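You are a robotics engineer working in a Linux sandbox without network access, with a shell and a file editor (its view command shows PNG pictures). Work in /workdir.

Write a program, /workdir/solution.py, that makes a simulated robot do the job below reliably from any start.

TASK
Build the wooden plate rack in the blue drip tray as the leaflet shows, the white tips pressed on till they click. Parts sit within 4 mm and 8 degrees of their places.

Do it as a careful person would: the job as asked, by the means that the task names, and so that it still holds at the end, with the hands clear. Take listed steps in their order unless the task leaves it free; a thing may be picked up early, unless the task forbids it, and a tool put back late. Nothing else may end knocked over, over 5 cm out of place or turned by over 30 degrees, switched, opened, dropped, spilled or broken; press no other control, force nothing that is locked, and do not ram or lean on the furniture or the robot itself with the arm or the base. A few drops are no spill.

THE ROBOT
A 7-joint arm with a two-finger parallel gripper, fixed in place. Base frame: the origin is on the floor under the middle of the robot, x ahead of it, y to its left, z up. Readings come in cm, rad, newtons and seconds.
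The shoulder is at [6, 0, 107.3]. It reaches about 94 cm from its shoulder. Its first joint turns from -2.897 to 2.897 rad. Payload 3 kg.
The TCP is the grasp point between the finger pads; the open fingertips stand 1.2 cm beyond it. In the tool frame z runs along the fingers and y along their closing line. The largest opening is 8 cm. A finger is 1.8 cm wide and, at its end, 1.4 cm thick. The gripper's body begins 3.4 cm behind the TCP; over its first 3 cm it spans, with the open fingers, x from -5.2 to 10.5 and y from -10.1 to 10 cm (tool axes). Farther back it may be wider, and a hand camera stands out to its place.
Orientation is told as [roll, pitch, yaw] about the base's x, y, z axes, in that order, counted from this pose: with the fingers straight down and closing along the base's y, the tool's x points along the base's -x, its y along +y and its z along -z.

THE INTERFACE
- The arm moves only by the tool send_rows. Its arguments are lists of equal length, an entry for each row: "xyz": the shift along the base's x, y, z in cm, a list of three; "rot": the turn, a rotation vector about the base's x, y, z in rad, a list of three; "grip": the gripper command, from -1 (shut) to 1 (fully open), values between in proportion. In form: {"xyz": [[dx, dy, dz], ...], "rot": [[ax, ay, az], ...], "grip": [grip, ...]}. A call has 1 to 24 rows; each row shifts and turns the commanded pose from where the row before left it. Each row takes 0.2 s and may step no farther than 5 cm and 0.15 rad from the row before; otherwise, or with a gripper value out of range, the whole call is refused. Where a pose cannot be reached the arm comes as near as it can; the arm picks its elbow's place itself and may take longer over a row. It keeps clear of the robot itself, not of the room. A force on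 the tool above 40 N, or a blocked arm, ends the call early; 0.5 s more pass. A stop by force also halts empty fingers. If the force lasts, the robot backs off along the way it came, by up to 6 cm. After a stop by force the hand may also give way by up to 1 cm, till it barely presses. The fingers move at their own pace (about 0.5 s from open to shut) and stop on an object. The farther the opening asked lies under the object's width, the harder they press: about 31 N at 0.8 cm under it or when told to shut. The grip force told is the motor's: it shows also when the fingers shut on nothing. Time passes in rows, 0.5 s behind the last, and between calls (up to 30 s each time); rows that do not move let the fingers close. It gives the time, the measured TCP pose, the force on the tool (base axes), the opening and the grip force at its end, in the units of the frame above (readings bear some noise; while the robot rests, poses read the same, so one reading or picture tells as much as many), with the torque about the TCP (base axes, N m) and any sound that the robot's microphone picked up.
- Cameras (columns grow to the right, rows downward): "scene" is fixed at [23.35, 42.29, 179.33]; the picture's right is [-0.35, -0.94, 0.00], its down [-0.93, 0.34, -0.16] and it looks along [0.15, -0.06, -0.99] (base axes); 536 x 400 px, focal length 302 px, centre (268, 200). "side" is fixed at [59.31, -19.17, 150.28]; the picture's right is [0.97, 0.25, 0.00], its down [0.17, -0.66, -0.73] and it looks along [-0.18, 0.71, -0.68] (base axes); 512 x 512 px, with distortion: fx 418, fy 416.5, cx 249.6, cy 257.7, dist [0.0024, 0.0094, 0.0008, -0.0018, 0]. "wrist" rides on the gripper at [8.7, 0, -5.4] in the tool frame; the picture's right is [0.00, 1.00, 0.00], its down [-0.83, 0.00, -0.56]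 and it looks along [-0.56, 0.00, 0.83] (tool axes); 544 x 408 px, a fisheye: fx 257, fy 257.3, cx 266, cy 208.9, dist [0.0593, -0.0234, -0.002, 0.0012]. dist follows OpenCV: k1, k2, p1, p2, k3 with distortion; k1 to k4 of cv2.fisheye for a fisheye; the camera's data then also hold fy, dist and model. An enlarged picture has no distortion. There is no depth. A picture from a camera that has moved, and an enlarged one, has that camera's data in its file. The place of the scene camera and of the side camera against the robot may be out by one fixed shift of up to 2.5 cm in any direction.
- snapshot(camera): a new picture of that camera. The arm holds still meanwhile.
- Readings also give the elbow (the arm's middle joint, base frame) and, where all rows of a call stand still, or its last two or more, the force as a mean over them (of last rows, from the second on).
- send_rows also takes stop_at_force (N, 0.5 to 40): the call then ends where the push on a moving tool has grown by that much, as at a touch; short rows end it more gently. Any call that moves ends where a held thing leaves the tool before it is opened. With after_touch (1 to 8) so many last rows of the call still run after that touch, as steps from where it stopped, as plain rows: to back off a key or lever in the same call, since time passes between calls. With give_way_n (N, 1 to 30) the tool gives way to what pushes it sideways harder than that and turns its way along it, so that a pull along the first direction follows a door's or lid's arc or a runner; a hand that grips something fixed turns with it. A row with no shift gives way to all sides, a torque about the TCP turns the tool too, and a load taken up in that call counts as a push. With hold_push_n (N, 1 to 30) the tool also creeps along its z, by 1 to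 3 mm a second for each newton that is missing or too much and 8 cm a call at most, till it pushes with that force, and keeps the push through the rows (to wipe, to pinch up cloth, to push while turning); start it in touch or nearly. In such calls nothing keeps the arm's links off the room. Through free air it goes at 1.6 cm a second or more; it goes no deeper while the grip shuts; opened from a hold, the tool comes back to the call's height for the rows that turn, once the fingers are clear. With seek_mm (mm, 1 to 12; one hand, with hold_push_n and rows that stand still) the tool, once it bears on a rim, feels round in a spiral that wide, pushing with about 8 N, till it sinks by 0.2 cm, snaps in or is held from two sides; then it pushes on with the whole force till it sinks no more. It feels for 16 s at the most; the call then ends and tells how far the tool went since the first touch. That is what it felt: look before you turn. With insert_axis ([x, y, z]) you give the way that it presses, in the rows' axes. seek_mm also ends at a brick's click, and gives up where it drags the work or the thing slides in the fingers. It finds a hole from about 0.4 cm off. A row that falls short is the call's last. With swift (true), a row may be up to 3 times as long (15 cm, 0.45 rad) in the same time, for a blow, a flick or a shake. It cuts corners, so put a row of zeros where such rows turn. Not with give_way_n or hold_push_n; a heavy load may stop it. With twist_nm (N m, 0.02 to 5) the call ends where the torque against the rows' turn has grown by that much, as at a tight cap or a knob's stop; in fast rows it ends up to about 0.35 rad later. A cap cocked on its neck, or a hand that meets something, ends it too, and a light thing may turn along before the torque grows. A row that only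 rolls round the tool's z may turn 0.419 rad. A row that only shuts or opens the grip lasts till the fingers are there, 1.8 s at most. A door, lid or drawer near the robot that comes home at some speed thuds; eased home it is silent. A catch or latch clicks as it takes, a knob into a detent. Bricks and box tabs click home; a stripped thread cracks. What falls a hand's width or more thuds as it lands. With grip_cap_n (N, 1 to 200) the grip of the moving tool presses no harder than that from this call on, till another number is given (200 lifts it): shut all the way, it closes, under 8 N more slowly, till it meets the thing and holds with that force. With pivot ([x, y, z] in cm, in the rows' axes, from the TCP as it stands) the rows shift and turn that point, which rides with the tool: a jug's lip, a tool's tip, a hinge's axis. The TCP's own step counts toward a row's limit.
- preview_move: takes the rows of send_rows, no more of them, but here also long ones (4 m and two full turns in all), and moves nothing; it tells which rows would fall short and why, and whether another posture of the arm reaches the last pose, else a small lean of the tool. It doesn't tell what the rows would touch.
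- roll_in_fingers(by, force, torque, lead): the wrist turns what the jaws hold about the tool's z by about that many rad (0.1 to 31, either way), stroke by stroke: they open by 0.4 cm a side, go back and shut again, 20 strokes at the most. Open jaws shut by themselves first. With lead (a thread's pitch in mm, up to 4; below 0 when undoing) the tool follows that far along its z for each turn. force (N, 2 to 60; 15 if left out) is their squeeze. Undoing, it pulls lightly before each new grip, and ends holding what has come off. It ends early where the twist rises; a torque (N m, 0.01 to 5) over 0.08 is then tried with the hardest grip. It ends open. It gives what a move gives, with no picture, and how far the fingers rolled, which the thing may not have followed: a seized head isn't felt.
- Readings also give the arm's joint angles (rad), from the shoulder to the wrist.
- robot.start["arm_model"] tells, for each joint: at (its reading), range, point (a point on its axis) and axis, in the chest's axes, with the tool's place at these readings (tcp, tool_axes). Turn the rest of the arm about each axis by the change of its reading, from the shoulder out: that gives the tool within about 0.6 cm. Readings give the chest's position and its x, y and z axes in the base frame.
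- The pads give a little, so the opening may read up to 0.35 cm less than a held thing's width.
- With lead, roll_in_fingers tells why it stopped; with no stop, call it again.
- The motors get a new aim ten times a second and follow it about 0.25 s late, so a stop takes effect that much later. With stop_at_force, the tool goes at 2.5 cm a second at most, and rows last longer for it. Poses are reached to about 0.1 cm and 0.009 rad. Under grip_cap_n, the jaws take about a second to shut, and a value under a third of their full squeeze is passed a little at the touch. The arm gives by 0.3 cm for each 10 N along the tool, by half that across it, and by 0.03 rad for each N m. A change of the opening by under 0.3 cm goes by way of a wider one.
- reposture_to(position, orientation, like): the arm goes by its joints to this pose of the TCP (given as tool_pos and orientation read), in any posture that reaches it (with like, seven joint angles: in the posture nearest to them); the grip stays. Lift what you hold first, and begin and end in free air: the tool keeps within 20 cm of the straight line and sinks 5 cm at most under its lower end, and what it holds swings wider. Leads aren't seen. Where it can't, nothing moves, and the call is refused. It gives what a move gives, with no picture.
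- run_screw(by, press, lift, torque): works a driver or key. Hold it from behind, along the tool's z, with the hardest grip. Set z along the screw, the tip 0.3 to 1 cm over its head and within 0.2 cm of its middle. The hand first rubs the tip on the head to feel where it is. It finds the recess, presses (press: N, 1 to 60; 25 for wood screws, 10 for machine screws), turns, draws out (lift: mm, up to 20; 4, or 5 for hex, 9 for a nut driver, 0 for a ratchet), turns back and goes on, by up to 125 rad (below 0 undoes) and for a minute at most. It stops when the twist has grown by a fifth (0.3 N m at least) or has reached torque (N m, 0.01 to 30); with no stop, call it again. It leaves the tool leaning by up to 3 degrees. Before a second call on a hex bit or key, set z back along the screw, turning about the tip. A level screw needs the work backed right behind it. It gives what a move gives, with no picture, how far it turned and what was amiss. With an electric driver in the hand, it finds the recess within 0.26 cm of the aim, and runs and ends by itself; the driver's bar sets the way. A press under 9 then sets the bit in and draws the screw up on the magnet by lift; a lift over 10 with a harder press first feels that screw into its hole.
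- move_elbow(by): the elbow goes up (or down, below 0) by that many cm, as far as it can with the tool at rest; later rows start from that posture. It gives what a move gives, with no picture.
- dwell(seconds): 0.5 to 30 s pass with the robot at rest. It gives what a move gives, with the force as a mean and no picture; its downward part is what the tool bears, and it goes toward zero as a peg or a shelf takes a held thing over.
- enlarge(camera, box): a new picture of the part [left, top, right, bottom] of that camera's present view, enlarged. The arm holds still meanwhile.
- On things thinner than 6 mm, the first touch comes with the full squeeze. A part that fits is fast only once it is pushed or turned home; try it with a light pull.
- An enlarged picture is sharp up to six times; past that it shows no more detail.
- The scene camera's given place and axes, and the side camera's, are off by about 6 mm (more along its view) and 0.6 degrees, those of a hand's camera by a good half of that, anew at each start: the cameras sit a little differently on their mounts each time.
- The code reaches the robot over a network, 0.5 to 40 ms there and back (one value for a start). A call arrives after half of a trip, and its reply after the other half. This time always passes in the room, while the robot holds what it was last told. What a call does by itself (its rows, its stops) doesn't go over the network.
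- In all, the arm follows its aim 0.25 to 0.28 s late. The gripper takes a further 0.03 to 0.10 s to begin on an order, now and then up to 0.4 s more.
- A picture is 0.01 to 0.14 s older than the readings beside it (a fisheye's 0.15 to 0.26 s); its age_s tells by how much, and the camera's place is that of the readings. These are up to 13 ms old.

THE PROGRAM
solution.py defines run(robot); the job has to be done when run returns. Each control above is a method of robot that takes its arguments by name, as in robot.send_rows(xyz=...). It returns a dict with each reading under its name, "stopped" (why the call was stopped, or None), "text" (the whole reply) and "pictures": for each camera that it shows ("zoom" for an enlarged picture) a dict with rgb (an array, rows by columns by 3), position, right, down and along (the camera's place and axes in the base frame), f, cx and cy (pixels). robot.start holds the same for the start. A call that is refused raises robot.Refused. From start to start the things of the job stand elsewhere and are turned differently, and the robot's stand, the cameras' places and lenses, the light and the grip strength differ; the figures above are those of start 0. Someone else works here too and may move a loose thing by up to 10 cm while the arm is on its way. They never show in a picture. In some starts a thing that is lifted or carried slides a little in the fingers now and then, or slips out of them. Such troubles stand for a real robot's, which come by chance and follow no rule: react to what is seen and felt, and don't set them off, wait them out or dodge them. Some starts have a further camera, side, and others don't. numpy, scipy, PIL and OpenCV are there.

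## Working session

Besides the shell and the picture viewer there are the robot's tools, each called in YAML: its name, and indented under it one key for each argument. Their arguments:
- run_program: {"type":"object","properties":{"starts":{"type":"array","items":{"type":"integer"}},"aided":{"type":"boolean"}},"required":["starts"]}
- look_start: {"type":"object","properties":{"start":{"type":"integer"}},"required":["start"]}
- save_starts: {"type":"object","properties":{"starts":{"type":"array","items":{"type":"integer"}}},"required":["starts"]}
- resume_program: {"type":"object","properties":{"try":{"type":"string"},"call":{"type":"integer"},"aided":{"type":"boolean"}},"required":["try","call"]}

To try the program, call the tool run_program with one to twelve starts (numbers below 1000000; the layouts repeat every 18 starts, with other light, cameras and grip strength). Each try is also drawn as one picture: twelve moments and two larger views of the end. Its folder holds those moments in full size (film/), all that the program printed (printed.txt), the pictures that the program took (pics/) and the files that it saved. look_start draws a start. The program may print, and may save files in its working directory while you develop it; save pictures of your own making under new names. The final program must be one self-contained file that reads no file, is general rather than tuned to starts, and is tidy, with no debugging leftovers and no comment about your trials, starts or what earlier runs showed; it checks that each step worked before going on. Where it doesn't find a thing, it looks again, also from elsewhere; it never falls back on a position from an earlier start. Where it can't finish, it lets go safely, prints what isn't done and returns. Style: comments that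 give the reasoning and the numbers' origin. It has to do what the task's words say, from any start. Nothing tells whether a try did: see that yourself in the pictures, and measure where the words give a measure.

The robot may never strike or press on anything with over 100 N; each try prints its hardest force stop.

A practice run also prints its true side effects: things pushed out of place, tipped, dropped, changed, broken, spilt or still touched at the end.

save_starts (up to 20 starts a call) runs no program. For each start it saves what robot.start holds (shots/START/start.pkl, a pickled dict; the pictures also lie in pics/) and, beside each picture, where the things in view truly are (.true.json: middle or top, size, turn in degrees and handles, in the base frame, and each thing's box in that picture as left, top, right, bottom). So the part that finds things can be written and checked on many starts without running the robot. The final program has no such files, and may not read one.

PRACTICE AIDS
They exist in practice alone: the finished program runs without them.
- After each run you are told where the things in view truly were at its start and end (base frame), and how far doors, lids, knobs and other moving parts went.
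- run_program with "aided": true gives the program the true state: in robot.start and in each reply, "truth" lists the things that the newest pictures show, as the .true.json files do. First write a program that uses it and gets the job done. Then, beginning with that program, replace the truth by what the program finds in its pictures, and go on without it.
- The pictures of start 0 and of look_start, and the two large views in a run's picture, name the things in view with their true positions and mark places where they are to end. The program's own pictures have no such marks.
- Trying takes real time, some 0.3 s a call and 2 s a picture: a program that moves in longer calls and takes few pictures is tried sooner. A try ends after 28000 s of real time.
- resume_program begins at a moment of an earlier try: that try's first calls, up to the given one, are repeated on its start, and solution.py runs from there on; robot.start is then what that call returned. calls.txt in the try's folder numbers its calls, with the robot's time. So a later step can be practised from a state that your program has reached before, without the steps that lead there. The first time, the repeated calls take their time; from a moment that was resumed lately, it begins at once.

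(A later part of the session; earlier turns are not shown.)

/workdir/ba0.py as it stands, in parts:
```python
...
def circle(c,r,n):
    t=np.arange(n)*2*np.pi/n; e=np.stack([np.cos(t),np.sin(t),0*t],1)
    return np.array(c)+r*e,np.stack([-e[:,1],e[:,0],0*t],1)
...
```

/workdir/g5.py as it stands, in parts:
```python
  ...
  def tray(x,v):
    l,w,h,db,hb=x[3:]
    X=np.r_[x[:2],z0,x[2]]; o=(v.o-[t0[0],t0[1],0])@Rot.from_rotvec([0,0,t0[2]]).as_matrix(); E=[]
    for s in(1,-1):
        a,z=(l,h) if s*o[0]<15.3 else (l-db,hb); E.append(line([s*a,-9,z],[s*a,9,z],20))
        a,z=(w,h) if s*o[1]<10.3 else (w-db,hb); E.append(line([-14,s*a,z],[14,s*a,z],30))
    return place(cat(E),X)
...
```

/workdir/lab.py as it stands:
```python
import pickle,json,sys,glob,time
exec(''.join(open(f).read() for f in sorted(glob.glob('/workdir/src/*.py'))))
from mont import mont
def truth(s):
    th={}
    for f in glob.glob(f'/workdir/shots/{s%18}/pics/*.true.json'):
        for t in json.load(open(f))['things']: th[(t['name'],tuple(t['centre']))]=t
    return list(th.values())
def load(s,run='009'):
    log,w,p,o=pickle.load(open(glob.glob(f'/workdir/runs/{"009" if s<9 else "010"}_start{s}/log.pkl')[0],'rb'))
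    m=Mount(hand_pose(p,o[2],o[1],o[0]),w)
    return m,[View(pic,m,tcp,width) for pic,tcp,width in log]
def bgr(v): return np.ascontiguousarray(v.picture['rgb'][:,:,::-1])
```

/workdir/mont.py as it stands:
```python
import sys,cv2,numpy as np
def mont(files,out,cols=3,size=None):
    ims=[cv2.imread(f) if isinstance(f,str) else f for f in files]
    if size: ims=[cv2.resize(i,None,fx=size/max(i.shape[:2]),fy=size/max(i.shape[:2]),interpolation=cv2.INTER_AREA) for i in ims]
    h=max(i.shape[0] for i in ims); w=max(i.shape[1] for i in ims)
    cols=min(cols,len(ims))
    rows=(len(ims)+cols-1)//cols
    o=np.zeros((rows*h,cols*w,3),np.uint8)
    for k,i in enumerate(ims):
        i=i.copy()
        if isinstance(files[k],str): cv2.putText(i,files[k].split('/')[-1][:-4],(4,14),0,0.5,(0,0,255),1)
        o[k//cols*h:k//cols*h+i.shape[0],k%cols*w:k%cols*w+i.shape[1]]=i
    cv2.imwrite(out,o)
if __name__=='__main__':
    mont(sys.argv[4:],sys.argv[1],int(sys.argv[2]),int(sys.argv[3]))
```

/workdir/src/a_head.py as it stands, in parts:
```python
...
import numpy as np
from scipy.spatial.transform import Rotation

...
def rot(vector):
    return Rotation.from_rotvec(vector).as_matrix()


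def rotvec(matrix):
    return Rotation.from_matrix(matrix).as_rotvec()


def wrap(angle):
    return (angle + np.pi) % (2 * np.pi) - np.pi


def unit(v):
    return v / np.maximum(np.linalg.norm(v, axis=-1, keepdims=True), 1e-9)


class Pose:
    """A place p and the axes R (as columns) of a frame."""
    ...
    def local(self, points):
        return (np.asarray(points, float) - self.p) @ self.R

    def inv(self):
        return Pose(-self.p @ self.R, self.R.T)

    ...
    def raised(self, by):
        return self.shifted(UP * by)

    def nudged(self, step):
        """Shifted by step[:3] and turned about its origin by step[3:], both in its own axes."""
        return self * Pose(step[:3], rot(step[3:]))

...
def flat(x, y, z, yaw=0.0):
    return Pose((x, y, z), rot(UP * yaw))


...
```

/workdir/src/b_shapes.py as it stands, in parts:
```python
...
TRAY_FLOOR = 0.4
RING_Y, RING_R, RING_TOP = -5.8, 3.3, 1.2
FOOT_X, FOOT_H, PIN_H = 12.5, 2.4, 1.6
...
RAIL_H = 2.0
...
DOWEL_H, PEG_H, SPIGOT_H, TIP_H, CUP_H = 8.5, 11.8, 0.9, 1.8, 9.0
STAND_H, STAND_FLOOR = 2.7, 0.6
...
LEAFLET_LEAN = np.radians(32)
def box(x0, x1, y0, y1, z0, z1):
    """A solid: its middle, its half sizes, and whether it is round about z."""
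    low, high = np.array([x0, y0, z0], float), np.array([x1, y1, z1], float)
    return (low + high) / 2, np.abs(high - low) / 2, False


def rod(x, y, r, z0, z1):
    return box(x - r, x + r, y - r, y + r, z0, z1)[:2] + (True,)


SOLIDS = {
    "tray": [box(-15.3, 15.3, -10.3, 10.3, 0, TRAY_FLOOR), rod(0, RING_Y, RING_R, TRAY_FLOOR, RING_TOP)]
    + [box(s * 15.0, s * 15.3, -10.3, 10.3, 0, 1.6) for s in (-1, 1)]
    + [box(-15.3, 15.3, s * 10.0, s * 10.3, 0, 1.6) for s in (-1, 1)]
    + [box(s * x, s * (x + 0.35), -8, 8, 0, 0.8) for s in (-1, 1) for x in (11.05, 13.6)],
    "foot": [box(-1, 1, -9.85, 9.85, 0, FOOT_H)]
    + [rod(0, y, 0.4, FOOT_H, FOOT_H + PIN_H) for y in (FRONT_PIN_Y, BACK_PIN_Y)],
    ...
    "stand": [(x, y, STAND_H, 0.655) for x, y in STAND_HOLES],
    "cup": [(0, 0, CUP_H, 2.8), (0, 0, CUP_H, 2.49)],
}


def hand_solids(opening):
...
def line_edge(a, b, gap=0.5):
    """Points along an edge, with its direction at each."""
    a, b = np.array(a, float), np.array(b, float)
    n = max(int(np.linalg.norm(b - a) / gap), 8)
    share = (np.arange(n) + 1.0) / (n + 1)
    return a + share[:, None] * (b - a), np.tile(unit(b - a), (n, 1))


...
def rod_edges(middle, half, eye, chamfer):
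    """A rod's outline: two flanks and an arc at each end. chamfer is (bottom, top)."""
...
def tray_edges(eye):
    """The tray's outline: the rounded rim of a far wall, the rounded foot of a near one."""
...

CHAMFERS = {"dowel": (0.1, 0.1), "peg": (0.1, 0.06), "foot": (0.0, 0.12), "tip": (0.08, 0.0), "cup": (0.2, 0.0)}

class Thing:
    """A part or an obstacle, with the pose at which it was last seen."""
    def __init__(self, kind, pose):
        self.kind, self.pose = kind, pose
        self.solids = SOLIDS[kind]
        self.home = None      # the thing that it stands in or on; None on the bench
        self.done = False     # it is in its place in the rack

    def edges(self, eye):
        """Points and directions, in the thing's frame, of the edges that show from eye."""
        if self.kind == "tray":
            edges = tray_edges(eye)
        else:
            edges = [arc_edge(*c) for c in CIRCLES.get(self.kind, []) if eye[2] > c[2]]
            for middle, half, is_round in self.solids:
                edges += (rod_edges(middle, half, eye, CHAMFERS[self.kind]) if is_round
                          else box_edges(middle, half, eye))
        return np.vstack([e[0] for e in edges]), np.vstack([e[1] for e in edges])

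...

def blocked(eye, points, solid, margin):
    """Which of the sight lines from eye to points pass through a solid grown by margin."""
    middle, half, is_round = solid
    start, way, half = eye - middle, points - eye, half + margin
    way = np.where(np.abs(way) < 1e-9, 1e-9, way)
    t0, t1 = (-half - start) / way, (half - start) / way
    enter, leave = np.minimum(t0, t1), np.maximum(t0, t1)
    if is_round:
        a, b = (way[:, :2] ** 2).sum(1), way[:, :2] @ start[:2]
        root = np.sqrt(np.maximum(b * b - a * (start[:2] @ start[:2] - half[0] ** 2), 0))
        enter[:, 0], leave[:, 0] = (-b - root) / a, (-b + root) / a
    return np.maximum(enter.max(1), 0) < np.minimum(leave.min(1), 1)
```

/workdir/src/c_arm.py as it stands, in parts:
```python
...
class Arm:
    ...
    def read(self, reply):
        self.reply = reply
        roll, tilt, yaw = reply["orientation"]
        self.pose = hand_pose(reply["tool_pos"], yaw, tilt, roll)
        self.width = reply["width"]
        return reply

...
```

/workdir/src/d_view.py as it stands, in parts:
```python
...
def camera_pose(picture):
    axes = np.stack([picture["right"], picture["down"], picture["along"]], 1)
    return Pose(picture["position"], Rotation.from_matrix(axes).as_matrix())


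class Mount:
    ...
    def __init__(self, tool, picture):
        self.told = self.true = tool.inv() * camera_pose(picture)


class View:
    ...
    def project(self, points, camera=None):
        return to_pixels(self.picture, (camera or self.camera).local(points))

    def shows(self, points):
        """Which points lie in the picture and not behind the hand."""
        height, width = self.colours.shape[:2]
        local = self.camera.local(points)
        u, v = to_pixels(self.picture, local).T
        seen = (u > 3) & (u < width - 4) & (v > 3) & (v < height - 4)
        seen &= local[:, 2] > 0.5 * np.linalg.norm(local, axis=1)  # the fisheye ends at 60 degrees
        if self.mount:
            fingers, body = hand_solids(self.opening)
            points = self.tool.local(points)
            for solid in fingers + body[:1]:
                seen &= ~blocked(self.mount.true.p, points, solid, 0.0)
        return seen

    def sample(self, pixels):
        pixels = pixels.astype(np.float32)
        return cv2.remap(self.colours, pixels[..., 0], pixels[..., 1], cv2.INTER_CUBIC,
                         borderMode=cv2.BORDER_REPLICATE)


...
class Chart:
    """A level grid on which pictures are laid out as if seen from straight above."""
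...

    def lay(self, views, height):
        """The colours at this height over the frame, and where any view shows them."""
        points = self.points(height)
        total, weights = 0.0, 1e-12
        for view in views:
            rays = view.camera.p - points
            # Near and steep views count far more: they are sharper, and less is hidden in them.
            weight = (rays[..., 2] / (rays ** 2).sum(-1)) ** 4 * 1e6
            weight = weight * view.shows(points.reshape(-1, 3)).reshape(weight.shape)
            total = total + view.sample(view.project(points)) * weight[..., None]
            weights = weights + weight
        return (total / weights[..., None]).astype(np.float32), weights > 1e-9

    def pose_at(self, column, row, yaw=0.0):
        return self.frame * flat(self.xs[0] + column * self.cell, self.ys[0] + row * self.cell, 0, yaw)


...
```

View /workdir/pics/m.png

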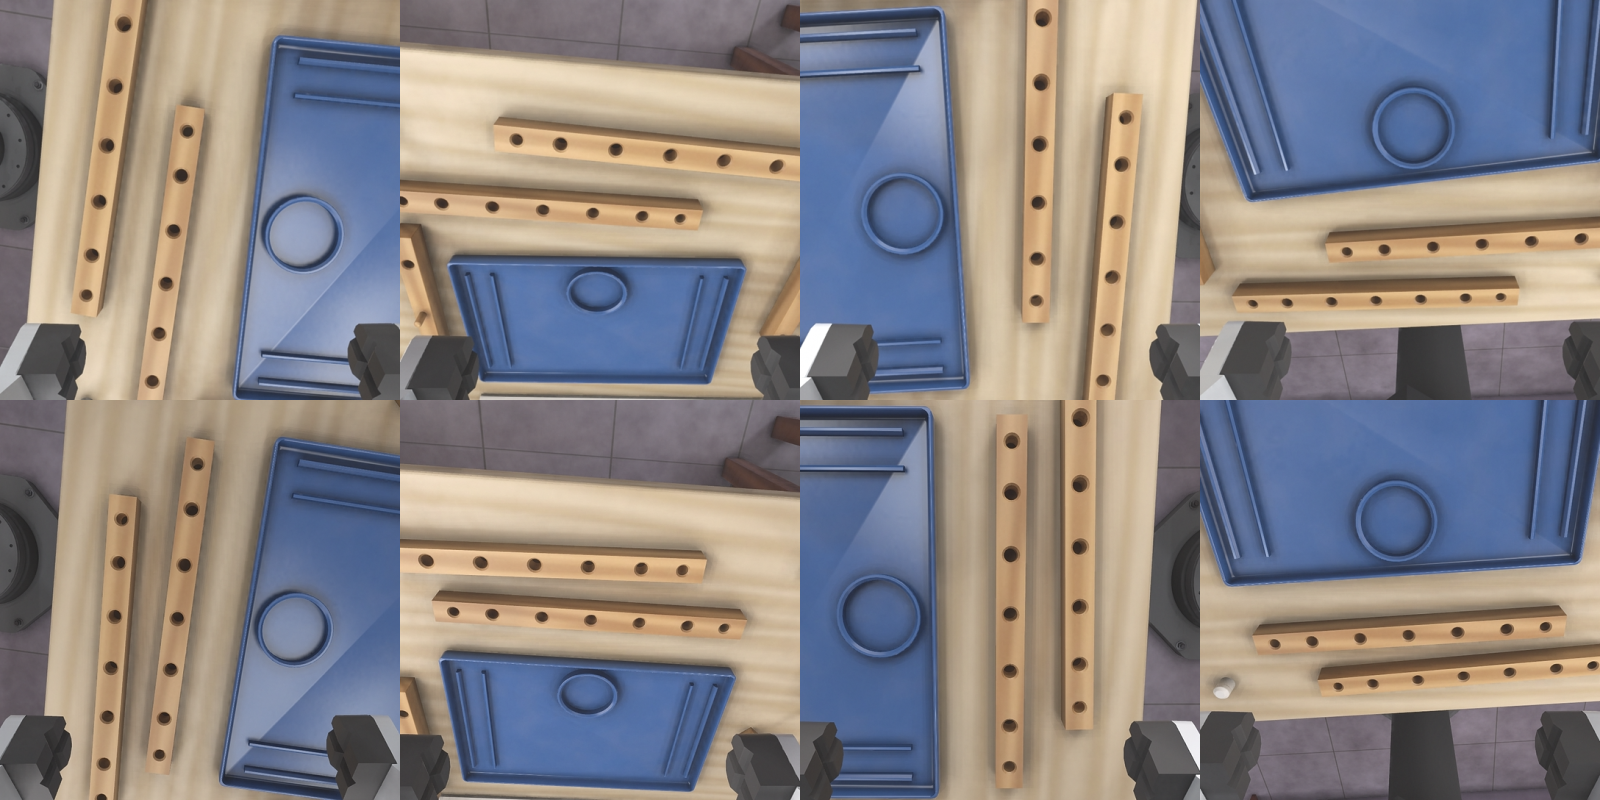

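```bash
cd /workdir && python3 - <<'E'
import re
p='src/d_view.py'; s=open(p).read()
s=s.replace("seen &= ~blocked(self.mount.true.p, points, solid, 0.0)","seen &= ~blocked(self.mount.true.p, points, solid, self.mount.doubt)")
s=s.replace("""        self.told = self.true = tool.inv() * camera_pose(picture)
""","""        self.told = self.true = tool.inv() * camera_pose(picture)
        self.doubt = 0.45  # how far off the hand may show in a picture
""")
open(p,'w').write(s)
p='src/b_shapes.py'; s=open(p).read()
s=s.replace("""    "tray": [box(-15.3, 15.3, -10.3, 10.3, 0, TRAY_FLOOR), rod(0, RING_Y, RING_R, TRAY_FLOOR, RING_TOP)]
""","""    "tray": [box(-15.3, 15.3, -10.3, 10.3, 0, TRAY_FLOOR)]
""")
s=s.replace("""    "foot": [box(-1, 1,""","""    "ring": [rod(0, 0, RING_R, TRAY_FLOOR, RING_TOP)],
    "foot": [box(-1, 1,""")
s=s.replace("""    "cup": [(0, 0, CUP_H, 2.8), (0, 0, CUP_H, 2.49)],
""","""    "cup": [(0, 0, CUP_H, 2.8), (0, 0, CUP_H, 2.49)],
    "ring": [(0, 0, RING_TOP, RING_R), (0, 0, RING_TOP, 2.97)],
    "tip": [(0, 0, TIP_H, 0.5)],
""")
s=s.replace("""            edges = tray_edges(eye)
        else:""","""            edges = tray_edges(eye)
        elif self.kind == "leaflet":
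            edges = [line_edge((-21.3, 0, 0), (21.3, 0, 0))] + [line_edge((x, 0, 0), (x, 0, 15)) for x in (-21.3, 21.3)]
        else:""")
s=s.replace("rod_edges(middle, half, eye, CHAMFERS[self.kind])","rod_edges(middle, half, eye, CHAMFERS.get(self.kind, (0, 0)))")
open(p,'w').write(s)
E
cat > src/e_fit.py <<'E'
# ---------------------------------------------------------------------------------------------
# Fitting edge models to pictures

def visible_edges(thing, view, others):
    """The thing's edge points (in its frame) that nothing hides in this view, and their directions."""
    eye = view.camera.p
    points, along = thing.edges(thing.pose.local(eye))
    world = thing.pose(points)
    seen = view.shows(world)
    for other in others:
        if other is not thing and seen.any() and other.may_hide(eye, world[seen]):
            margin = -0.08 if other is thing.home or other.kind == "tray" else 0.06
            for solid in other.solids:
                seen &= ~blocked(other.pose.local(eye), other.pose.local(world), solid, margin)
    if len(thing.solids) > 1 and thing.kind != "tray":
        for solid in thing.solids:
            seen &= ~blocked(thing.pose.local(eye), points, solid, -0.15)
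    return points[seen], along[seen]


class Profiles:
    """How strong an edge the picture has at each distance across each point of a model's edges."""

    STEP = 0.5  # px

    def __init__(self, thing, view, others, reach):
        self.thing, self.view = thing, view
        self.points, along = visible_edges(thing, view, others)
        if len(self.points) < 6:
            self.points = self.points[:0]
            return
        self.start = view.project(thing.pose(self.points))
        along = unit(view.project(thing.pose(self.points + 0.01 * along)) - self.start)
        self.across = along[:, ::-1] * (-1, 1)
        self.scale = np.linalg.norm(self.slopes(), axis=1)  # px to a cm
        # An enlarged picture is the blurrier the more it is enlarged.
        self.blur = float(np.clip(view.picture["f"] / 900, 1, 2))
        n = int(min(reach * self.scale.max(), 90) / self.STEP + 8 * self.blur)
        self.offsets = np.arange(-n, n + 1) * self.STEP
        lines = self.start[:, None] + self.offsets[:, None] * self.across[:, None]
        values = np.mean([view.sample(lines + k * self.blur * along[:, None]) for k in (-1.5, 0, 1.5)], 0)
        change = gaussian_filter1d(values, self.blur, axis=1, order=1) * self.blur / self.STEP
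        # The tray's own shading is as strong as its outline, so only its colour counts.
        strength = (np.abs(change[..., 1] + change[..., 2]) * 0.5 if thing.kind == "tray"
                    else np.linalg.norm(change * (1, 2, 1.5), axis=2))
        self.raw = strength
        # A change of 1.5 % a pixel is about what grain and the wood's figure give.
        self.strength = strength ** 2 / (strength ** 2 + 0.02 ** 2)
        self.peaks = (strength >= np.roll(strength, 1, 1)) & (strength > np.roll(strength, -1, 1))
        self.peaks[:, [0, -1]] = False

    def slopes(self):
        """How each point moves across its edge in the picture as it moves in the world."""
        world, camera = self.thing.pose(self.points), self.view.camera
        here = self.view.project(world, camera)
        return np.stack([((self.view.project(world + 0.01 * axis, camera) - here) * self.across).sum(1) / 0.01
                         for axis in np.eye(3)], 1)

    def jacobian(self, frame, slopes):
        arms = self.thing.pose(self.points) - frame.p
        return np.hstack([slopes @ frame.R, np.cross(arms, slopes) @ frame.R])

    def misses(self, width):
        """For each point: the way in px to its likeliest edge within about width cm, and its weight."""
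        now = ((self.view.project(self.thing.pose(self.points)) - self.start) * self.across).sum(1)
        window = np.maximum(width * self.scale, 1.2 * self.blur)
        merit = self.peaks * self.strength * np.exp(-0.5 * ((self.offsets - now[:, None]) / window[:, None]) ** 2)
        best = np.clip(merit.argmax(1), 1, len(self.offsets) - 2)
        rows = np.arange(len(best))
        a, b, c = (self.raw[rows, best + k] for k in (-1, 0, 1))
        found = self.offsets[best] + self.STEP * np.clip(0.5 * (a - c) / np.minimum(a - 2 * b + c, -1e-9), -1, 1)
        miss = found - now
        return miss, merit[rows, best] / (1 + (2 * miss / window) ** 2)


class Freedom:
    """Things that may shift and turn together, by about `spread` along and about a frame's axes."""

    def __init__(self, things, frame, spread):
        self.things, self.frame, self.spread = things, frame, np.array(spread, float)
        self.gone = np.zeros(6)

    def step(self, by):
        moved = self.frame.nudged(by)
        for thing in self.things:
            thing.pose = moved * (self.frame.inv() * thing.pose)
        self.frame, self.gone = moved, self.gone + by


def search(freedom, views, others):
    """Tries a grid of steps in the three freest directions, so that the fit starts on the right edges."""
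    size = max(np.linalg.norm(t.corners() - freedom.frame.p, axis=1).max() for t in freedom.things)
    travel = 2 * freedom.spread * (1, 1, 1, size, size, size)
    axes = np.argsort(-travel)[:3]
    counts = np.clip(np.ceil(travel[axes] / 0.08), 0, 9).astype(int)
    steps = np.zeros((np.prod(2 * counts + 1), 6))
    steps[:, axes] = np.array(list(itertools.product(*[np.arange(-n, n + 1) / max(n, 1) for n in counts])))
    likely = -0.01 * (steps ** 2).sum(1)
    steps *= 2 * freedom.spread
    pitch = (travel[axes] / np.maximum(counts, 1)).max()
    total, count = 0.0, 0
    for thing, view in itertools.product(freedom.things, views):
        edges = Profiles(thing, view, others, 1.5 * travel.max())
        if len(edges.points):
            soft = max(0.4 * pitch * np.median(edges.scale), 0.7) / edges.STEP
            ridge = gaussian_filter1d(edges.strength * edges.peaks, soft, axis=1) * 2.5 * soft
            ridge = np.minimum(ridge, 1)
            moves = edges.jacobian(freedom.frame, edges.slopes()).astype(np.float32) @ steps.T.astype(np.float32)
            index = np.clip(np.rint(moves / edges.STEP).astype(np.int32) + ridge.shape[1] // 2, 0, ridge.shape[1] - 1)
            total, count = total + np.take_along_axis(ridge, index, 1).sum(0), count + len(ridge)
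    if count:
        freedom.step(steps[np.argmax(total / count + likely)])


def fit(freedoms, views, others, mount=None, widths=(0.15, 0.08, 0.04, 0.03)):
    """Least squares on the edges, in ever narrower windows; with a mount, that is fitted too.

    Returns for each thing the share of its visible edge points that lie on an edge, and their number.
    """
    things = list(dict.fromkeys(t for f in freedoms for t in f.things))
    spread = np.concatenate([f.spread for f in freedoms] + [[0.5] * 3 + [0.01] * 3] * bool(mount))
    free = spread > 0
    edges = [Profiles(t, v, others, 3 * widths[0]) for t in things for v in views]
    edges = [e for e in edges if len(e.points)]
    for width in np.repeat(widths, 2) if edges else ():
        rows, misses = [], []
        for e in edges:
            slopes = e.slopes()
            miss, weight = e.misses(width)
            # Neighbouring points err alike, so each counts as good to only 1 px and 0.3 mm.
            weight = np.sqrt(weight) / np.hypot(e.blur, 0.03 * e.scale)
            blocks = [e.jacobian(f.frame, slopes) * (e.thing in f.things) for f in freedoms]
            if mount:
                blocks.append(-e.jacobian(e.view.camera, slopes))
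            rows.append(np.hstack(blocks)[:, free] * weight[:, None])
            misses.append(miss * weight)
        gone = np.concatenate([f.gone for f in freedoms] + [np.zeros(6)] * bool(mount))
        step = np.zeros(len(spread))
        step[free] = np.linalg.lstsq(np.vstack(rows + [np.diag(1 / spread[free])]),
                                     np.concatenate(misses + [-gone[free] / spread[free]]), rcond=None)[0]
        for k, freedom in enumerate(freedoms):
            freedom.step(step[6 * k:6 * k + 6])
        if mount:
            mount.true = mount.true.nudged(step[-6:])
    weights = {t: np.concatenate([e.misses(0.08)[1] for e in edges if e.thing is t] + [[]]) for t in things}
    return {t: (w.mean() if len(w) else 0.0, len(w)) for t, w in weights.items()}


def on_bench(thing, shift, turn):
    """The freedom of a thing that stands on something level."""
    turn *= thing.kind not in ROUND
    return Freedom([thing], flat(*thing.pose.p, thing.pose.yaw), (shift, shift, 0, 0, 0, turn))


def locate(freedom, views, others):
    """Search, then fit. Returns the share of edge points that match, and their number."""
    search(freedom, views, others)
    scores = np.array(list(fit([freedom], views, others).values()))
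    count = scores[:, 1].sum()
    return scores[:, 0] @ scores[:, 1] / max(count, 1), count


E
python3 - <<'E'
p='/workdir/src/b_shapes.py'; s=open(p).read()
s=s.replace('''

def blocked(eye''','''
    def may_hide(self, eye, points):
        """A quick test with a ball round the thing."""
        way = unit(points - eye)
        to_middle = self.pose(self.middle) - eye
        return (np.linalg.norm(np.cross(way, to_middle), axis=1) < self.size + 0.1).any()


def blocked(eye''')
s=s.replace('''        self.solids = SOLIDS[kind]
''','''        self.solids = SOLIDS[kind]
        corners = self.pose.local(self.corners())
        self.middle = (corners.min(0) + corners.max(0)) / 2
        self.size = np.linalg.norm(corners - self.middle, axis=1).max()
''')
s=s.replace('''CHAMFERS = {''','''ROUND = ("dowel", "peg", "tip", "cup", "ring")
CHAMFERS = {''')
open(p,'w').write(s)
p='/workdir/src/a_head.py'; s=open(p).read()
s=s.replace("from scipy.spatial.transform","from scipy.ndimage import gaussian_filter1d\nfrom scipy.spatial.transform")
open(p,'w').write(s)
E
cat >> lab.py <<'E'
np.set_printoptions(precision=3,suppress=True,linewidth=200)
def overlay(v,things,others=None,k=1):
    im=bgr(v).copy()
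    if k!=1: im=cv2.resize(im,None,fx=k,fy=k,interpolation=cv2.INTER_CUBIC)
    for t in things:
        P,_=visible_edges(t,v,others if others is not None else things)
        for u,w in (v.project(t.pose(P))+.5)*k-.5: cv2.circle(im,(int(round(u*16)),int(round(w*16))),10,(0,0,255),-1,cv2.LINE_AA,4)
    return im
def true_things(s):
    o=[]
    for t in truth(s):
        k=t['name'].split()[-1]
        o.append(Thing(k,flat(*t['centre'][:2],t['foot_top_z'][0],np.radians(t['yaw']))))
    return o
E
python3 - <<'E'
from lab import *
rng=np.random.default_rng(0)
for s in range(18):
    t0=time.time()
    m,V=load(s); T=true_things(s); tray=[t for t in T if t.kind=='tray'][0]; true=tray.pose
    tray.pose=tray.pose.nudged(np.r_[rng.normal(size=3)*.5,0,0,rng.normal()*.02])
    q=locate(Freedom([tray],tray.pose,(.6,.6,.6,0,0,.03)),V[:3],[])
    a=true.local(tray.pose.p)
    r=fit([Freedom([tray],tray.pose,(1,1,1,0,0,.03))],V[:3]+V[3::2],[],m,(0.6,.4,.3,.15,.08))
    b=true.local(tray.pose.p); m1=m.told.inv()*m.true
    R=[t for t in T if t.kind=='rail']; tr=[t.pose for t in R]
    for t in R: t.pose=t.pose.raised(tray.pose.p[2]-74); locate(on_bench(t,.4,.02),V[4::2],T)
    r=fit([Freedom(R+[tray],tray.pose,(0,0,1,0,0,0))]+[on_bench(t,1,.05) for t in R+[tray]],V[4::2],T,m,(.2,.12,.08,.04,.03,.03))
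    m2=m.told.inv()*m.true
    print(s,np.round(q[0],2),a,b,true.local(tray.pose.p),[tr[i].local(R[i].pose.p)[:2] for i in (0,1)],[round(float(x[0]),2) for x in r.values()],m1.p,m2.p,rotvec(m2.R),round(time.time()-t0,1))
E
```

```text
0 0.53 [-0.244  0.15  -0.227] [-0.079  0.007 -0.014] [-0.165 -0.002 -0.023] [array([-0.029,  0.023]), array([ 0.009, -0.049])] [0.78, 0.81, 0.8] [ 0.094 -0.148 -0.099] [-0.074 -0.14   0.033] [ 0.002 -0.    -0.011] 1.1
1 0.69 [-0.139  0.317 -1.037] [-0.034  0.05  -0.12 ] [ 0.056  0.031 -0.027] [array([ 0.018, -0.068]), array([-0.014, -0.001])] [0.87, 0.81, 0.74] [ 0.356 -0.26  -0.772] [ 0.433 -0.251 -0.753] [-0.005 -0.011  0.004] 0.9
2 0.61 [-0.38  -0.179 -0.348] [ 0.036 -0.075 -0.11 ] [ 0.06  -0.077  0.018] [array([0.013, 0.025]), array([-0.012, -0.004])] [0.89, 0.84, 0.81] [-0.294 -0.005 -0.2  ] [-0.326  0.001 -0.219] [-0.001 -0.003  0.002] 1.3
3 0.75 [ 0.223 -0.309 -0.593] [-0.043 -0.066 -0.186] [-0.143 -0.043  0.004] [array([ 0.085, -0.07 ]), array([ 0.033, -0.03 ])] [0.84, 0.8, 0.84] [ 0.06   0.224 -0.394] [-0.166  0.234 -0.432] [-0.001  0.011 -0.011] 0.9
4 0.72 [-0.212  0.009 -0.45 ] [ 0.074 -0.02  -0.06 ] [-0.017 -0.065 -0.023] [array([ 0.007, -0.099]), array([ 0.076, -0.022])] [0.89, 0.84, 0.74] [-0.117 -0.104 -0.356] [-0.321 -0.092 -0.219] [-0.002  0.002 -0.005] 0.8
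5 0.48 [ 0.098  0.677 -0.115] [ 0.063 -0.033 -0.123] [ 0.042 -0.038 -0.021] [array([-0.   , -0.043]), array([ 0.07 , -0.008])] [0.9, 0.89, 0.75] [ 0.011 -0.205  0.129] [-0.085 -0.225  0.117] [ 0.01   0.005 -0.008] 0.8
6 0.62 [-0.37   0.576 -0.81 ] [0.037 0.026 0.072] [-0.007 -0.046 -0.055] [array([ 0.026, -0.007]), array([0.003, 0.05 ])] [0.77, 0.75, 0.6] [-0.158  0.002 -0.913] [-0.405 -0.095 -0.623] [ 0.005  0.003 -0.002] 0.7
7 0.67 [0.258 0.065 0.72 ] [-0.046 -0.005 -0.226] [ 0.028  0.001 -0.04 ] [array([0.046, 0.01 ]), array([0.011, 0.042])] [0.73, 0.71, 0.74] [ 0.233 -0.21   0.986] [ 0.256 -0.248  0.976] [0.001 0.001 0.002] 0.8
8 0.63 [-0.294 -0.156 -0.628] [-0.    -0.008 -0.027] [-0.06  -0.015 -0.024] [array([ 0.092, -0.035]), array([ 0.074, -0.044])] [0.62, 0.61, 0.67] [-0.255 -0.059 -0.567] [-0.435 -0.034 -0.371] [-0.006  0.005  0.   ] 0.8
9 0.67 [-0.088  0.129 -0.155] [-0.048 -0.035 -0.124] [-0.069 -0.025 -0.02 ] [array([ 0.057, -0.05 ]), array([0.007, 0.061])] [0.85, 0.83, 0.79] [-0.393 -0.06  -0.079] [-0.502 -0.039 -0.07 ] [ 0.005  0.01  -0.   ] 0.7
10 0.76 [-0.522 -0.061 -0.038] [-0.003 -0.03  -0.338] [ 0.025 -0.003 -0.08 ] [array([0.012, 0.063]), array([-0.012,  0.057])] [0.82, 0.74, 0.6] [-0.402 -0.039  0.333] [-0.464 -0.151  0.214] [-0.    -0.     0.005] 0.8
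11 0.21 [ 0.658 -0.195  0.084] [-0.067 -0.065 -0.244] [-0.051 -0.014 -0.03 ] [array([ 0.016, -0.043]), array([0.018, 0.025])] [0.77, 0.69, 0.73] [-0.542  0.132 -0.838] [-0.635  0.168 -0.919] [ 0.003  0.001 -0.002] 0.8
12 0.67 [ 0.263 -0.17  -0.231] [-0.035 -0.046 -0.087] [-0.029 -0.042  0.02 ] [array([0.014, 0.037]), array([-0.004,  0.02 ])] [0.91, 0.86, 0.83] [ 0.368  0.343 -0.101] [ 0.263  0.305 -0.122] [0.004 0.001 0.001] 0.8
13 0.49 [-0.252  0.465 -0.693] [-0.045 -0.066 -0.203] [ 0.011 -0.06  -0.002] [array([ 0.004, -0.041]), array([ 0.012, -0.036])] [0.83, 0.83, 0.83] [-0.185 -0.205 -0.38 ] [-0.178 -0.217 -0.44 ] [ 0.001 -0.001 -0.001] 0.7
14 0.77 [-0.143 -0.003  0.289] [-0.009 -0.017 -0.081] [-0.028 -0.014  0.006] [array([ 0.044, -0.042]), array([0.027, 0.002])] [0.85, 0.79, 0.82] [-0.12  -0.126  0.37 ] [-0.25  -0.091  0.363] [ 0.003  0.003 -0.002] 0.8
15 0.53 [-0.398  0.303 -0.567] [ 0.043 -0.076 -0.322] [-0.021 -0.052 -0.024] [array([0.02 , 0.007]), array([ 0.031, -0.009])] [0.72, 0.7, 0.69] [-0.379 -0.028 -0.112] [-0.443 -0.034 -0.237] [ 0.006  0.003 -0.006] 0.8
16 0.6 [ 0.224 -0.344 -0.062] [-0.016  0.022 -0.147] [-0.067  0.016 -0.034] [array([-0.035,  0.007]), array([ 0.014, -0.016])] [0.86, 0.8, 0.8] [0.455 0.107 0.066] [0.295 0.081 0.079] [-0.004  0.001 -0.002] 0.8
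17 0.46 [-0.633 -0.158 -0.233] [-0.047  0.03  -0.195] [-0.095  0.06   0.007] [array([0.084, 0.014]), array([-0.006,  0.109])] [0.77, 0.73, 0.71] [-0.46  -0.178  0.111] [-0.576 -0.208  0.024] [ 0.     0.    -0.006] 0.8
```

```bash
cd /workdir && python3 - <<'E'
p='src/d_view.py'; s=open(p).read()
a=s.index("    def lay(self"); b=s.index("    def pose_at")
s=s[:a]+'''    def cells(self, points):
        return (self.frame.local(points)[..., :2] - (self.xs[0], self.ys[0])) / self.cell

    def shade(self, things, eye, height):
        """Where the things show when the view from eye is laid out at this height."""
        mask = np.zeros((len(self.ys), len(self.xs)), np.uint8)
        for corners in [c for thing in things for c in thing.corners().reshape(-1, 8, 3)]:
            stretch = (eye[2] - self.frame.p[2] - height) / np.maximum(eye[2] - corners[:, 2:], 1.0)
            outline = np.rint(self.cells(eye + (corners - eye) * stretch)).astype(np.int32)
            cv2.fillConvexPoly(mask, cv2.convexHull(outline), 1)
        return cv2.dilate(mask, np.ones((3, 3), np.uint8)) > 0

    def lay(self, views, height, known=()):
        """The colours at this height over the frame, and where a view shows them past known things."""
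        points = self.points(height)
        total, weights = 0.0, 1e-12
        for view in views:
            rays = view.camera.p - points
            # Near and steep views count far more: they are sharper, and less is hidden in them.
            weight = (rays[..., 2] / (rays ** 2).sum(-1)) ** 4 * 1e6
            weight = weight * view.shows(points.reshape(-1, 3)).reshape(weight.shape)
            weight = weight * ~self.shade(known, view.camera.p, height)
            total = total + view.sample(view.project(points)) * weight[..., None]
            weights = weights + weight
        return (total / weights[..., None]).astype(np.float32), weights > 1e-9

'''+s[b:]
open(p,'w').write(s)
E
cat > src/f_find.py <<'E'
# ---------------------------------------------------------------------------------------------
# Finding things

def ramp(values, low, high):
    return np.clip((values - low) / (high - low), 0, 1)


# How well a colour, taken against the bench's, suits a part. Beech is about 0.09 redder than
# the bench, the stands are also 0.5 darker, and white is 0.25 less red and yellow together.
def wooden(c):
    return ramp(c[..., 1], 0.015, 0.065) * ramp(c[..., 2], 0.36, 0.28)  # but no yellow cloth


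def dark_wood(c):
    return wooden(c) * ramp(c[..., 0], -0.1, -0.35)


def whitish(c):
    tint = c[..., 1] + c[..., 2]
    return ramp(tint, -0.04, -0.15) * ramp(tint, -0.6, -0.42) * ramp(c[..., 0], -0.35, -0.15)


def bright(c):
    return np.clip(c[..., 0], -0.7, 0.15) / 0.7 * (np.abs(c[..., 1] + c[..., 2]) < 0.15)


def bare(c):
    return (np.abs(c[..., 1]) < 0.035) & (np.abs(c[..., 2]) < 0.07)


def slab_pattern(half_x, half_y):
    """A rectangle that has the colour, between four strips that lack it."""
    def regions(x, y):
        x, y = np.abs(x) - half_x, np.abs(y) - half_y
        return [((x < -0.1) & (y < -0.1), 1.0),
                ((np.abs(x - 0.9) < 0.5) & (y < 0), -0.5), ((np.abs(y - 0.9) < 0.5) & (x < 0), -0.5)]
    return regions


def round_pattern(*bands):
    return lambda x, y: [((np.hypot(x, y) >= low) & (np.hypot(x, y) < high), w) for low, high, w in bands]


def leaflet_pattern(x, y):
    """The white margin along the leaflet's lower edge, with none before it or beside it."""
    along = np.abs(x) < 21.3
    return [(along & (y > 0.2) & (y < 1.4), 1.0), (along & (y < -0.3) & (y > -1.5), -0.7),
            (~along & (np.abs(x) < 24) & (y > 0) & (y < 1.4), -0.3)]


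# Kind: the height of what is looked for, its colour, its pattern, its reach, and the turns to try.
HALF_TURN = np.radians(np.arange(0, 180, 2.0))
PATTERNS = {
    "stand": (STAND_H, dark_wood, slab_pattern(4.2, 6.8), 9.5, HALF_TURN[::2]),
    "rail": (RAIL_H, wooden, slab_pattern(14.3, 1.1), 16.0, HALF_TURN),
    "foot": (FOOT_H, wooden, slab_pattern(1.0, 9.85), 11.5, HALF_TURN),
    "tip": (1.1, whitish, round_pattern((0, 0.7, 1.0), (1.4, 2.2, -1.3)), 2.4, [0.0]),
    "cup": (CUP_H, bright, round_pattern((0, 2.2, -1.0), (2.45, 2.85, 1.0)), 3.0, [0.0]),
    "leaflet": (0.0, whitish, leaflet_pattern, 24.5, np.radians(np.arange(-30, 31, 1.5))),
}


def candidates(kind, chart, views, bench_colour, known, count):
    """The poses on the chart that best match the kind's pattern, each with its likeness (up to 1)."""
    height, colour, regions, reach, turns = PATTERNS[kind]
    image, seen = chart.lay(views, height, known)
    values = (colour(image - bench_colour) * seen).astype(np.float32)
    n = int(reach / chart.cell)
    x, y = np.meshgrid(*[np.arange(-n, n + 1) * chart.cell] * 2)
    scores = []
    for turn in turns:
        c, s = np.cos(turn), np.sin(turn)
        kernel = sum(mask * weight / mask.sum() for mask, weight in regions(c * x + s * y, c * y - s * x))
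        scores.append(cv2.filter2D(values, -1, kernel.astype(np.float32), borderType=cv2.BORDER_CONSTANT))
    best, which = np.max(scores, 0), np.argmax(scores, 0)
    found = []
    for _ in range(count):
        row, column = np.unravel_index(best.argmax(), best.shape)
        found.append((best[row, column], chart.pose_at(column, row, turns[which[row, column]])))
        cv2.circle(best, (int(column), int(row)), int(1.8 / chart.cell), -1.0, -1)
    return found


def find(kind, chart, views, bench_colour, others, allowed=lambda pose: True):
    """The best thing of this kind on the chart that is none of the others, and its merit."""
    known = [t for t in others if t.kind not in ("tray", "ring")]
    best = None, 0.0
    for likeness, pose in candidates(kind, chart, views, bench_colour, known, 6):
        if likeness <= best[1] or not allowed(pose):
            continue
        # Only its hole and its pins tell which way round a foot lies.
        for turn in (0.0, np.pi) if kind == "foot" else (0.0,):
            lean = Pose(R=rot((-LEAFLET_LEAN * (kind == "leaflet"), 0, 0)))
            thing = Thing(kind, pose * flat(0, 0, 0, turn) * lean)
            share, count = locate(on_bench(thing, 0.25, 0.012), views, others)
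            if count >= 10 and likeness * share > best[1]:
                best = thing, likeness * share
    return best


E
cat >> lab.py <<'E'
def calibrated(s):
    m,V=load(s); T=true_things(s); tray=[t for t in T if t.kind=='tray'][0]
    fit([Freedom([tray],tray.pose,(1,1,1,0,0,.03))],V[:3]+V[3::2],[],m,(0.6,.4,.3,.15,.08))
    R=[t for t in T if t.kind=='rail']
    fit([Freedom(R+[tray],tray.pose,(0,0,1,0,0,0))]+[on_bench(t,1,.05) for t in R+[tray]],V[4::2],T,m,(.2,.12,.08,.04,.03,.03))
    m.doubt=.2
    return m,V,tray
E
cat > d1.py <<'E'
from lab import *
ims=[]
for s in map(int,sys.argv[1:]):
    t0=time.time()
    m,V,tray=calibrated(s); T=true_things(s)
    W=V[:3]+V[3::2][:1]
    ch=Chart(tray.pose*flat(0,-4,0),55,28,0.2)
    im,seen=Chart(tray.pose*flat(0,-4,0),28,16,0.5).lay(W,0); bc=np.median(im[seen&(im[...,1]+im[...,2]>-.1)],0)
    K=[tray]; line=f'{s}: '
    for kind,n in (('leaflet',1),('stand',2),('rail',2),('foot',2),('cup',1),('tip',2)):
        line+=kind+' '
        for i in range(n+1):
            t,q=find(kind,ch,W,bc,K)
            if i<n and t:
                K.append(t); line+=f'{q:.2f}'
                if kind in('rail','foot'):
                    u=min([x for x in T if x.kind==kind],key=lambda x:np.linalg.norm(x.pose.p-t.pose.p))
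                    line+=f'[{np.linalg.norm(u.pose.p-t.pose.p):.2f},{np.degrees(wrap(u.pose.yaw-t.pose.yaw)):.0f}]'
                line+=' '
            else: line+=f'({q:.2f}) '
    print(line,round(time.time()-t0,1),flush=True)
    ims+=[overlay(v,K) for v in V[:3]]
mont(ims[:12],f'pics/d{sys.argv[1]}.png',3)
E
(python3 d1.py 0 1 2 3 4 5 6 7 8 > /tmp/a & python3 d1.py 10 12 13 16 9 11 14 15 17 > /tmp/b; wait; cat /tmp/a /tmp/b)
```

```text
0: leaflet 0.49 (0.07) stand 0.25 0.21 (0.02) rail 0.46[0.10,-0] 0.42[0.04,-180] (0.19) foot 0.52[0.13,-0] 0.51[0.20,0] (0.04) cup 0.31 (0.04) tip 0.41 0.39 (0.30)  44.9
1: leaflet 0.60 (0.08) stand 0.36 0.33 (0.02) rail 0.64[0.15,-179] 0.56[0.15,-0] (0.22) foot 0.53[0.17,1] 0.51[0.22,-0] (0.07) cup 0.51 (0.05) tip 0.40 0.31 (0.31)  56.8
2: leaflet 0.50 (0.05) stand 0.43 0.17 (0.03) rail 0.66[0.11,180] 0.61[0.11,1] (0.17) foot 0.59[0.15,0] 0.51[0.11,-0] (0.04) cup 0.37 (0.04) tip 0.40 0.40 (0.29)  55.8
3: leaflet 0.67 (0.05) stand 0.36 0.11 (0.04) rail 0.43[0.30,-0] 0.39[0.26,-0] (0.19) foot 0.49[0.26,-1] 0.27[0.36,-2] (0.04) cup 0.37 (0.04) tip 0.39 0.39 (0.37)  46.8
4: leaflet 0.51 (0.08) stand 0.33 0.30 (0.02) rail 0.54[0.15,-0] 0.54[0.18,-0] (0.20) foot 0.56[0.17,-1] 0.43[0.20,-1] (0.03) cup 0.42 (0.05) tip 0.38 0.37 (0.35)  55.3
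5: leaflet 0.56 (0.08) stand 0.32 0.28 (0.03) rail 0.65[0.21,0] 0.62[0.19,179] (0.18) foot 0.63[0.19,-0] 0.50[0.20,-0] (0.03) cup 0.26 (0.04) tip 0.50 0.40 (0.29)  46.4
6: leaflet 0.72 (0.07) stand 0.32 0.12 (0.02) rail 0.56[0.06,-0] 0.53[0.05,-180] (0.20) foot 0.49[0.12,0] 0.44[0.14,-0] (0.04) cup 0.27 (0.04) tip 0.45 0.35 (0.35)  44.5
7: leaflet 0.42 (0.16) stand 0.24 0.08 (0.03) rail 0.32[0.77,-2] 0.31[0.96,-1] (0.17) foot 0.35[0.92,-2] 0.24[0.90,-1] (0.06) cup 0.30 (0.04) tip 0.45 0.25 (0.16)  49.2
8: leaflet 0.62 (0.11) stand 0.19 0.17 (0.02) rail 0.51[0.09,-180] 0.45[0.10,180] (0.18) foot 0.49[0.08,-1] 0.43[0.10,-0] (0.04) cup 0.32 (0.04) tip 0.38 0.37 (0.22)  46.2
10: leaflet 0.54 (0.06) stand 0.41 0.26 (0.04) rail 0.52[0.41,-0] 0.51[0.42,-0] (0.19) foot 0.43[0.62,0] 0.37[0.47,0] (0.04) cup 0.47 (0.06) tip 0.50 0.44 (0.26)  44.8
12: leaflet 0.52 (0.05) stand 0.40 0.26 (0.03) rail 0.70[0.07,1] 0.67[0.07,0] (0.20) foot 0.59[0.12,-0] 0.51[0.12,0] (0.03) cup 0.41 (0.08) tip 0.57 0.38 (0.30)  63.4
13: leaflet 0.44 (0.04) stand 0.37 0.13 (0.03) rail 0.52[0.23,180] 0.46[0.22,0] (0.20) foot 0.52[0.29,1] 0.43[0.25,1] (0.04) cup 0.24 (0.04) tip 0.46 0.34 (0.29)  56.3
16: leaflet 0.52 (0.06) stand 0.37 0.12 (0.02) rail 0.56[0.19,180] 0.52[0.19,0] (0.21) foot 0.58[0.21,0] 0.40[0.24,-0] (0.10) cup 0.39 (0.04) tip 0.39 0.39 (0.30)  46.8
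9: leaflet 0.49 (0.08) stand 0.23 0.20 (0.03) rail 0.55[0.17,0] 0.52[0.20,0] (0.19) foot 0.57[0.19,-1] 0.38[0.23,-1] (0.03) cup 0.27 (0.04) tip 0.38 0.32 (0.28)  56.9
11: leaflet 0.48 (0.04) stand 0.37 0.27 (0.03) rail 0.53[0.34,-0] 0.49[0.35,-0] (0.16) foot 0.47[0.34,0] 0.40[0.33,0] (0.02) cup 0.30 (0.04) tip 0.42 0.31 (0.29)  47.9
14: leaflet 0.50 (0.07) stand 0.40 0.21 (0.04) rail 0.61[0.10,180] 0.60[0.13,-0] (0.19) foot 0.55[0.10,-0] 0.45[0.16,0] (0.03) cup 0.55 (0.07) tip 0.43 0.38 (0.25)  47.8
15: leaflet 0.47 (0.08) stand 0.27 0.24 (0.03) rail 0.57[0.38,0] 0.46[0.38,-0] (0.16) foot 0.45[0.40,0] 0.40[0.42,-0] (0.03) cup 0.25 (0.05) tip 0.41 0.34 (0.25)  45.4
17: leaflet 0.53 (0.07) stand 0.29 0.12 (0.03) rail 0.46[0.22,0] 0.45[0.20,-0] (0.18) foot 0.49[0.31,-1] 0.38[0.26,-1] (0.03) cup 0.26 (0.04) tip 0.46 0.35 (0.29)  44.4
```

```bash
cd /workdir && python3 - <<'E'
s=open('lab.py').read()
s=s.replace("""    R=[t for t in T if t.kind=='rail']
    fit([Freedom(R+[tray]""","""    R=[t for t in T if t.kind=='rail']
    for t in R: t.pose=t.pose.raised(tray.pose.p[2]-74)
    fit([Freedom(R+[tray]""")
open('lab.py','w').write(s)
E
python3 -m cProfile -s cumtime d1.py 7 | head -30
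```

```text
7: leaflet 0.66 (0.07) stand 0.44 0.17 (0.03) rail 0.65[0.04,-0] 0.60[0.10,0] (0.19) foot 0.59[0.08,-0] 0.52[0.06,0] (0.03) cup 0.41 (0.04) tip 0.53 0.45 (0.27)  29.5
         3223721 function calls (3208495 primitive calls) in 30.057 seconds

   Ordered by: cumulative time

   ncalls  tottime  percall  cumtime  percall filename:lineno(function)
    397/1    0.016    0.000   30.059   30.059 {built-in method builtins.exec}
        1    0.001    0.001   30.059   30.059 d1.py:1(<module>)
       16    0.022    0.001   28.782    1.799 <string>:759(find)
       16    0.167    0.010   21.374    1.336 <string>:738(candidates)
       17    0.383    0.023   12.283    0.723 <string>:471(lay)
      888    0.149    0.000   11.287    0.013 <string>:416(shows)
     9916    3.665    0.000   10.189    0.001 <string>:265(blocked)
      762    7.711    0.010    7.711    0.010 {filter2D}
    66453    7.577    0.000    7.577    0.000 {method 'reduce' of 'numpy.ufunc' objects}
       96    0.003    0.000    7.366    0.077 <string>:668(locate)
       98    0.122    0.001    4.502    0.046 <string>:628(fit)
      787    0.322    0.000    3.645    0.005 <string>:539(__init__)
    11376    0.013    0.000    3.293    0.000 {method 'max' of 'numpy.ndarray' objects}
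       96    0.360    0.004    3.283    0.034 <string>:603(search)
    11376    0.007    0.000    3.281    0.000 _methods.py:41(_amax)
    10044    0.010    0.000    3.232    0.000 {method 'min' of 'numpy.ndarray' objects}
    10044    0.005    0.000    3.222    0.000 _methods.py:45(_amin)
    19567    0.995    0.000    2.491    0.000 <string>:436(to_pixels)
    18679    0.036    0.000    2.240    0.000 <string>:413(project)
      820    0.069    0.000    2.085    0.003 <string>:517(visible_edges)
     3586    0.142    0.000    1.553    0.000 <string>:565(slopes)
       57    0.004    0.000    1.426    0.025 __init__.py:1(<module>)
    19513    0.196    0.000    1.032    0.000 {built-in method builtins.sum}
    10974    0.015    0.000    0.835    0.000 fromnumeric.py:51(_wrapfunc)
```

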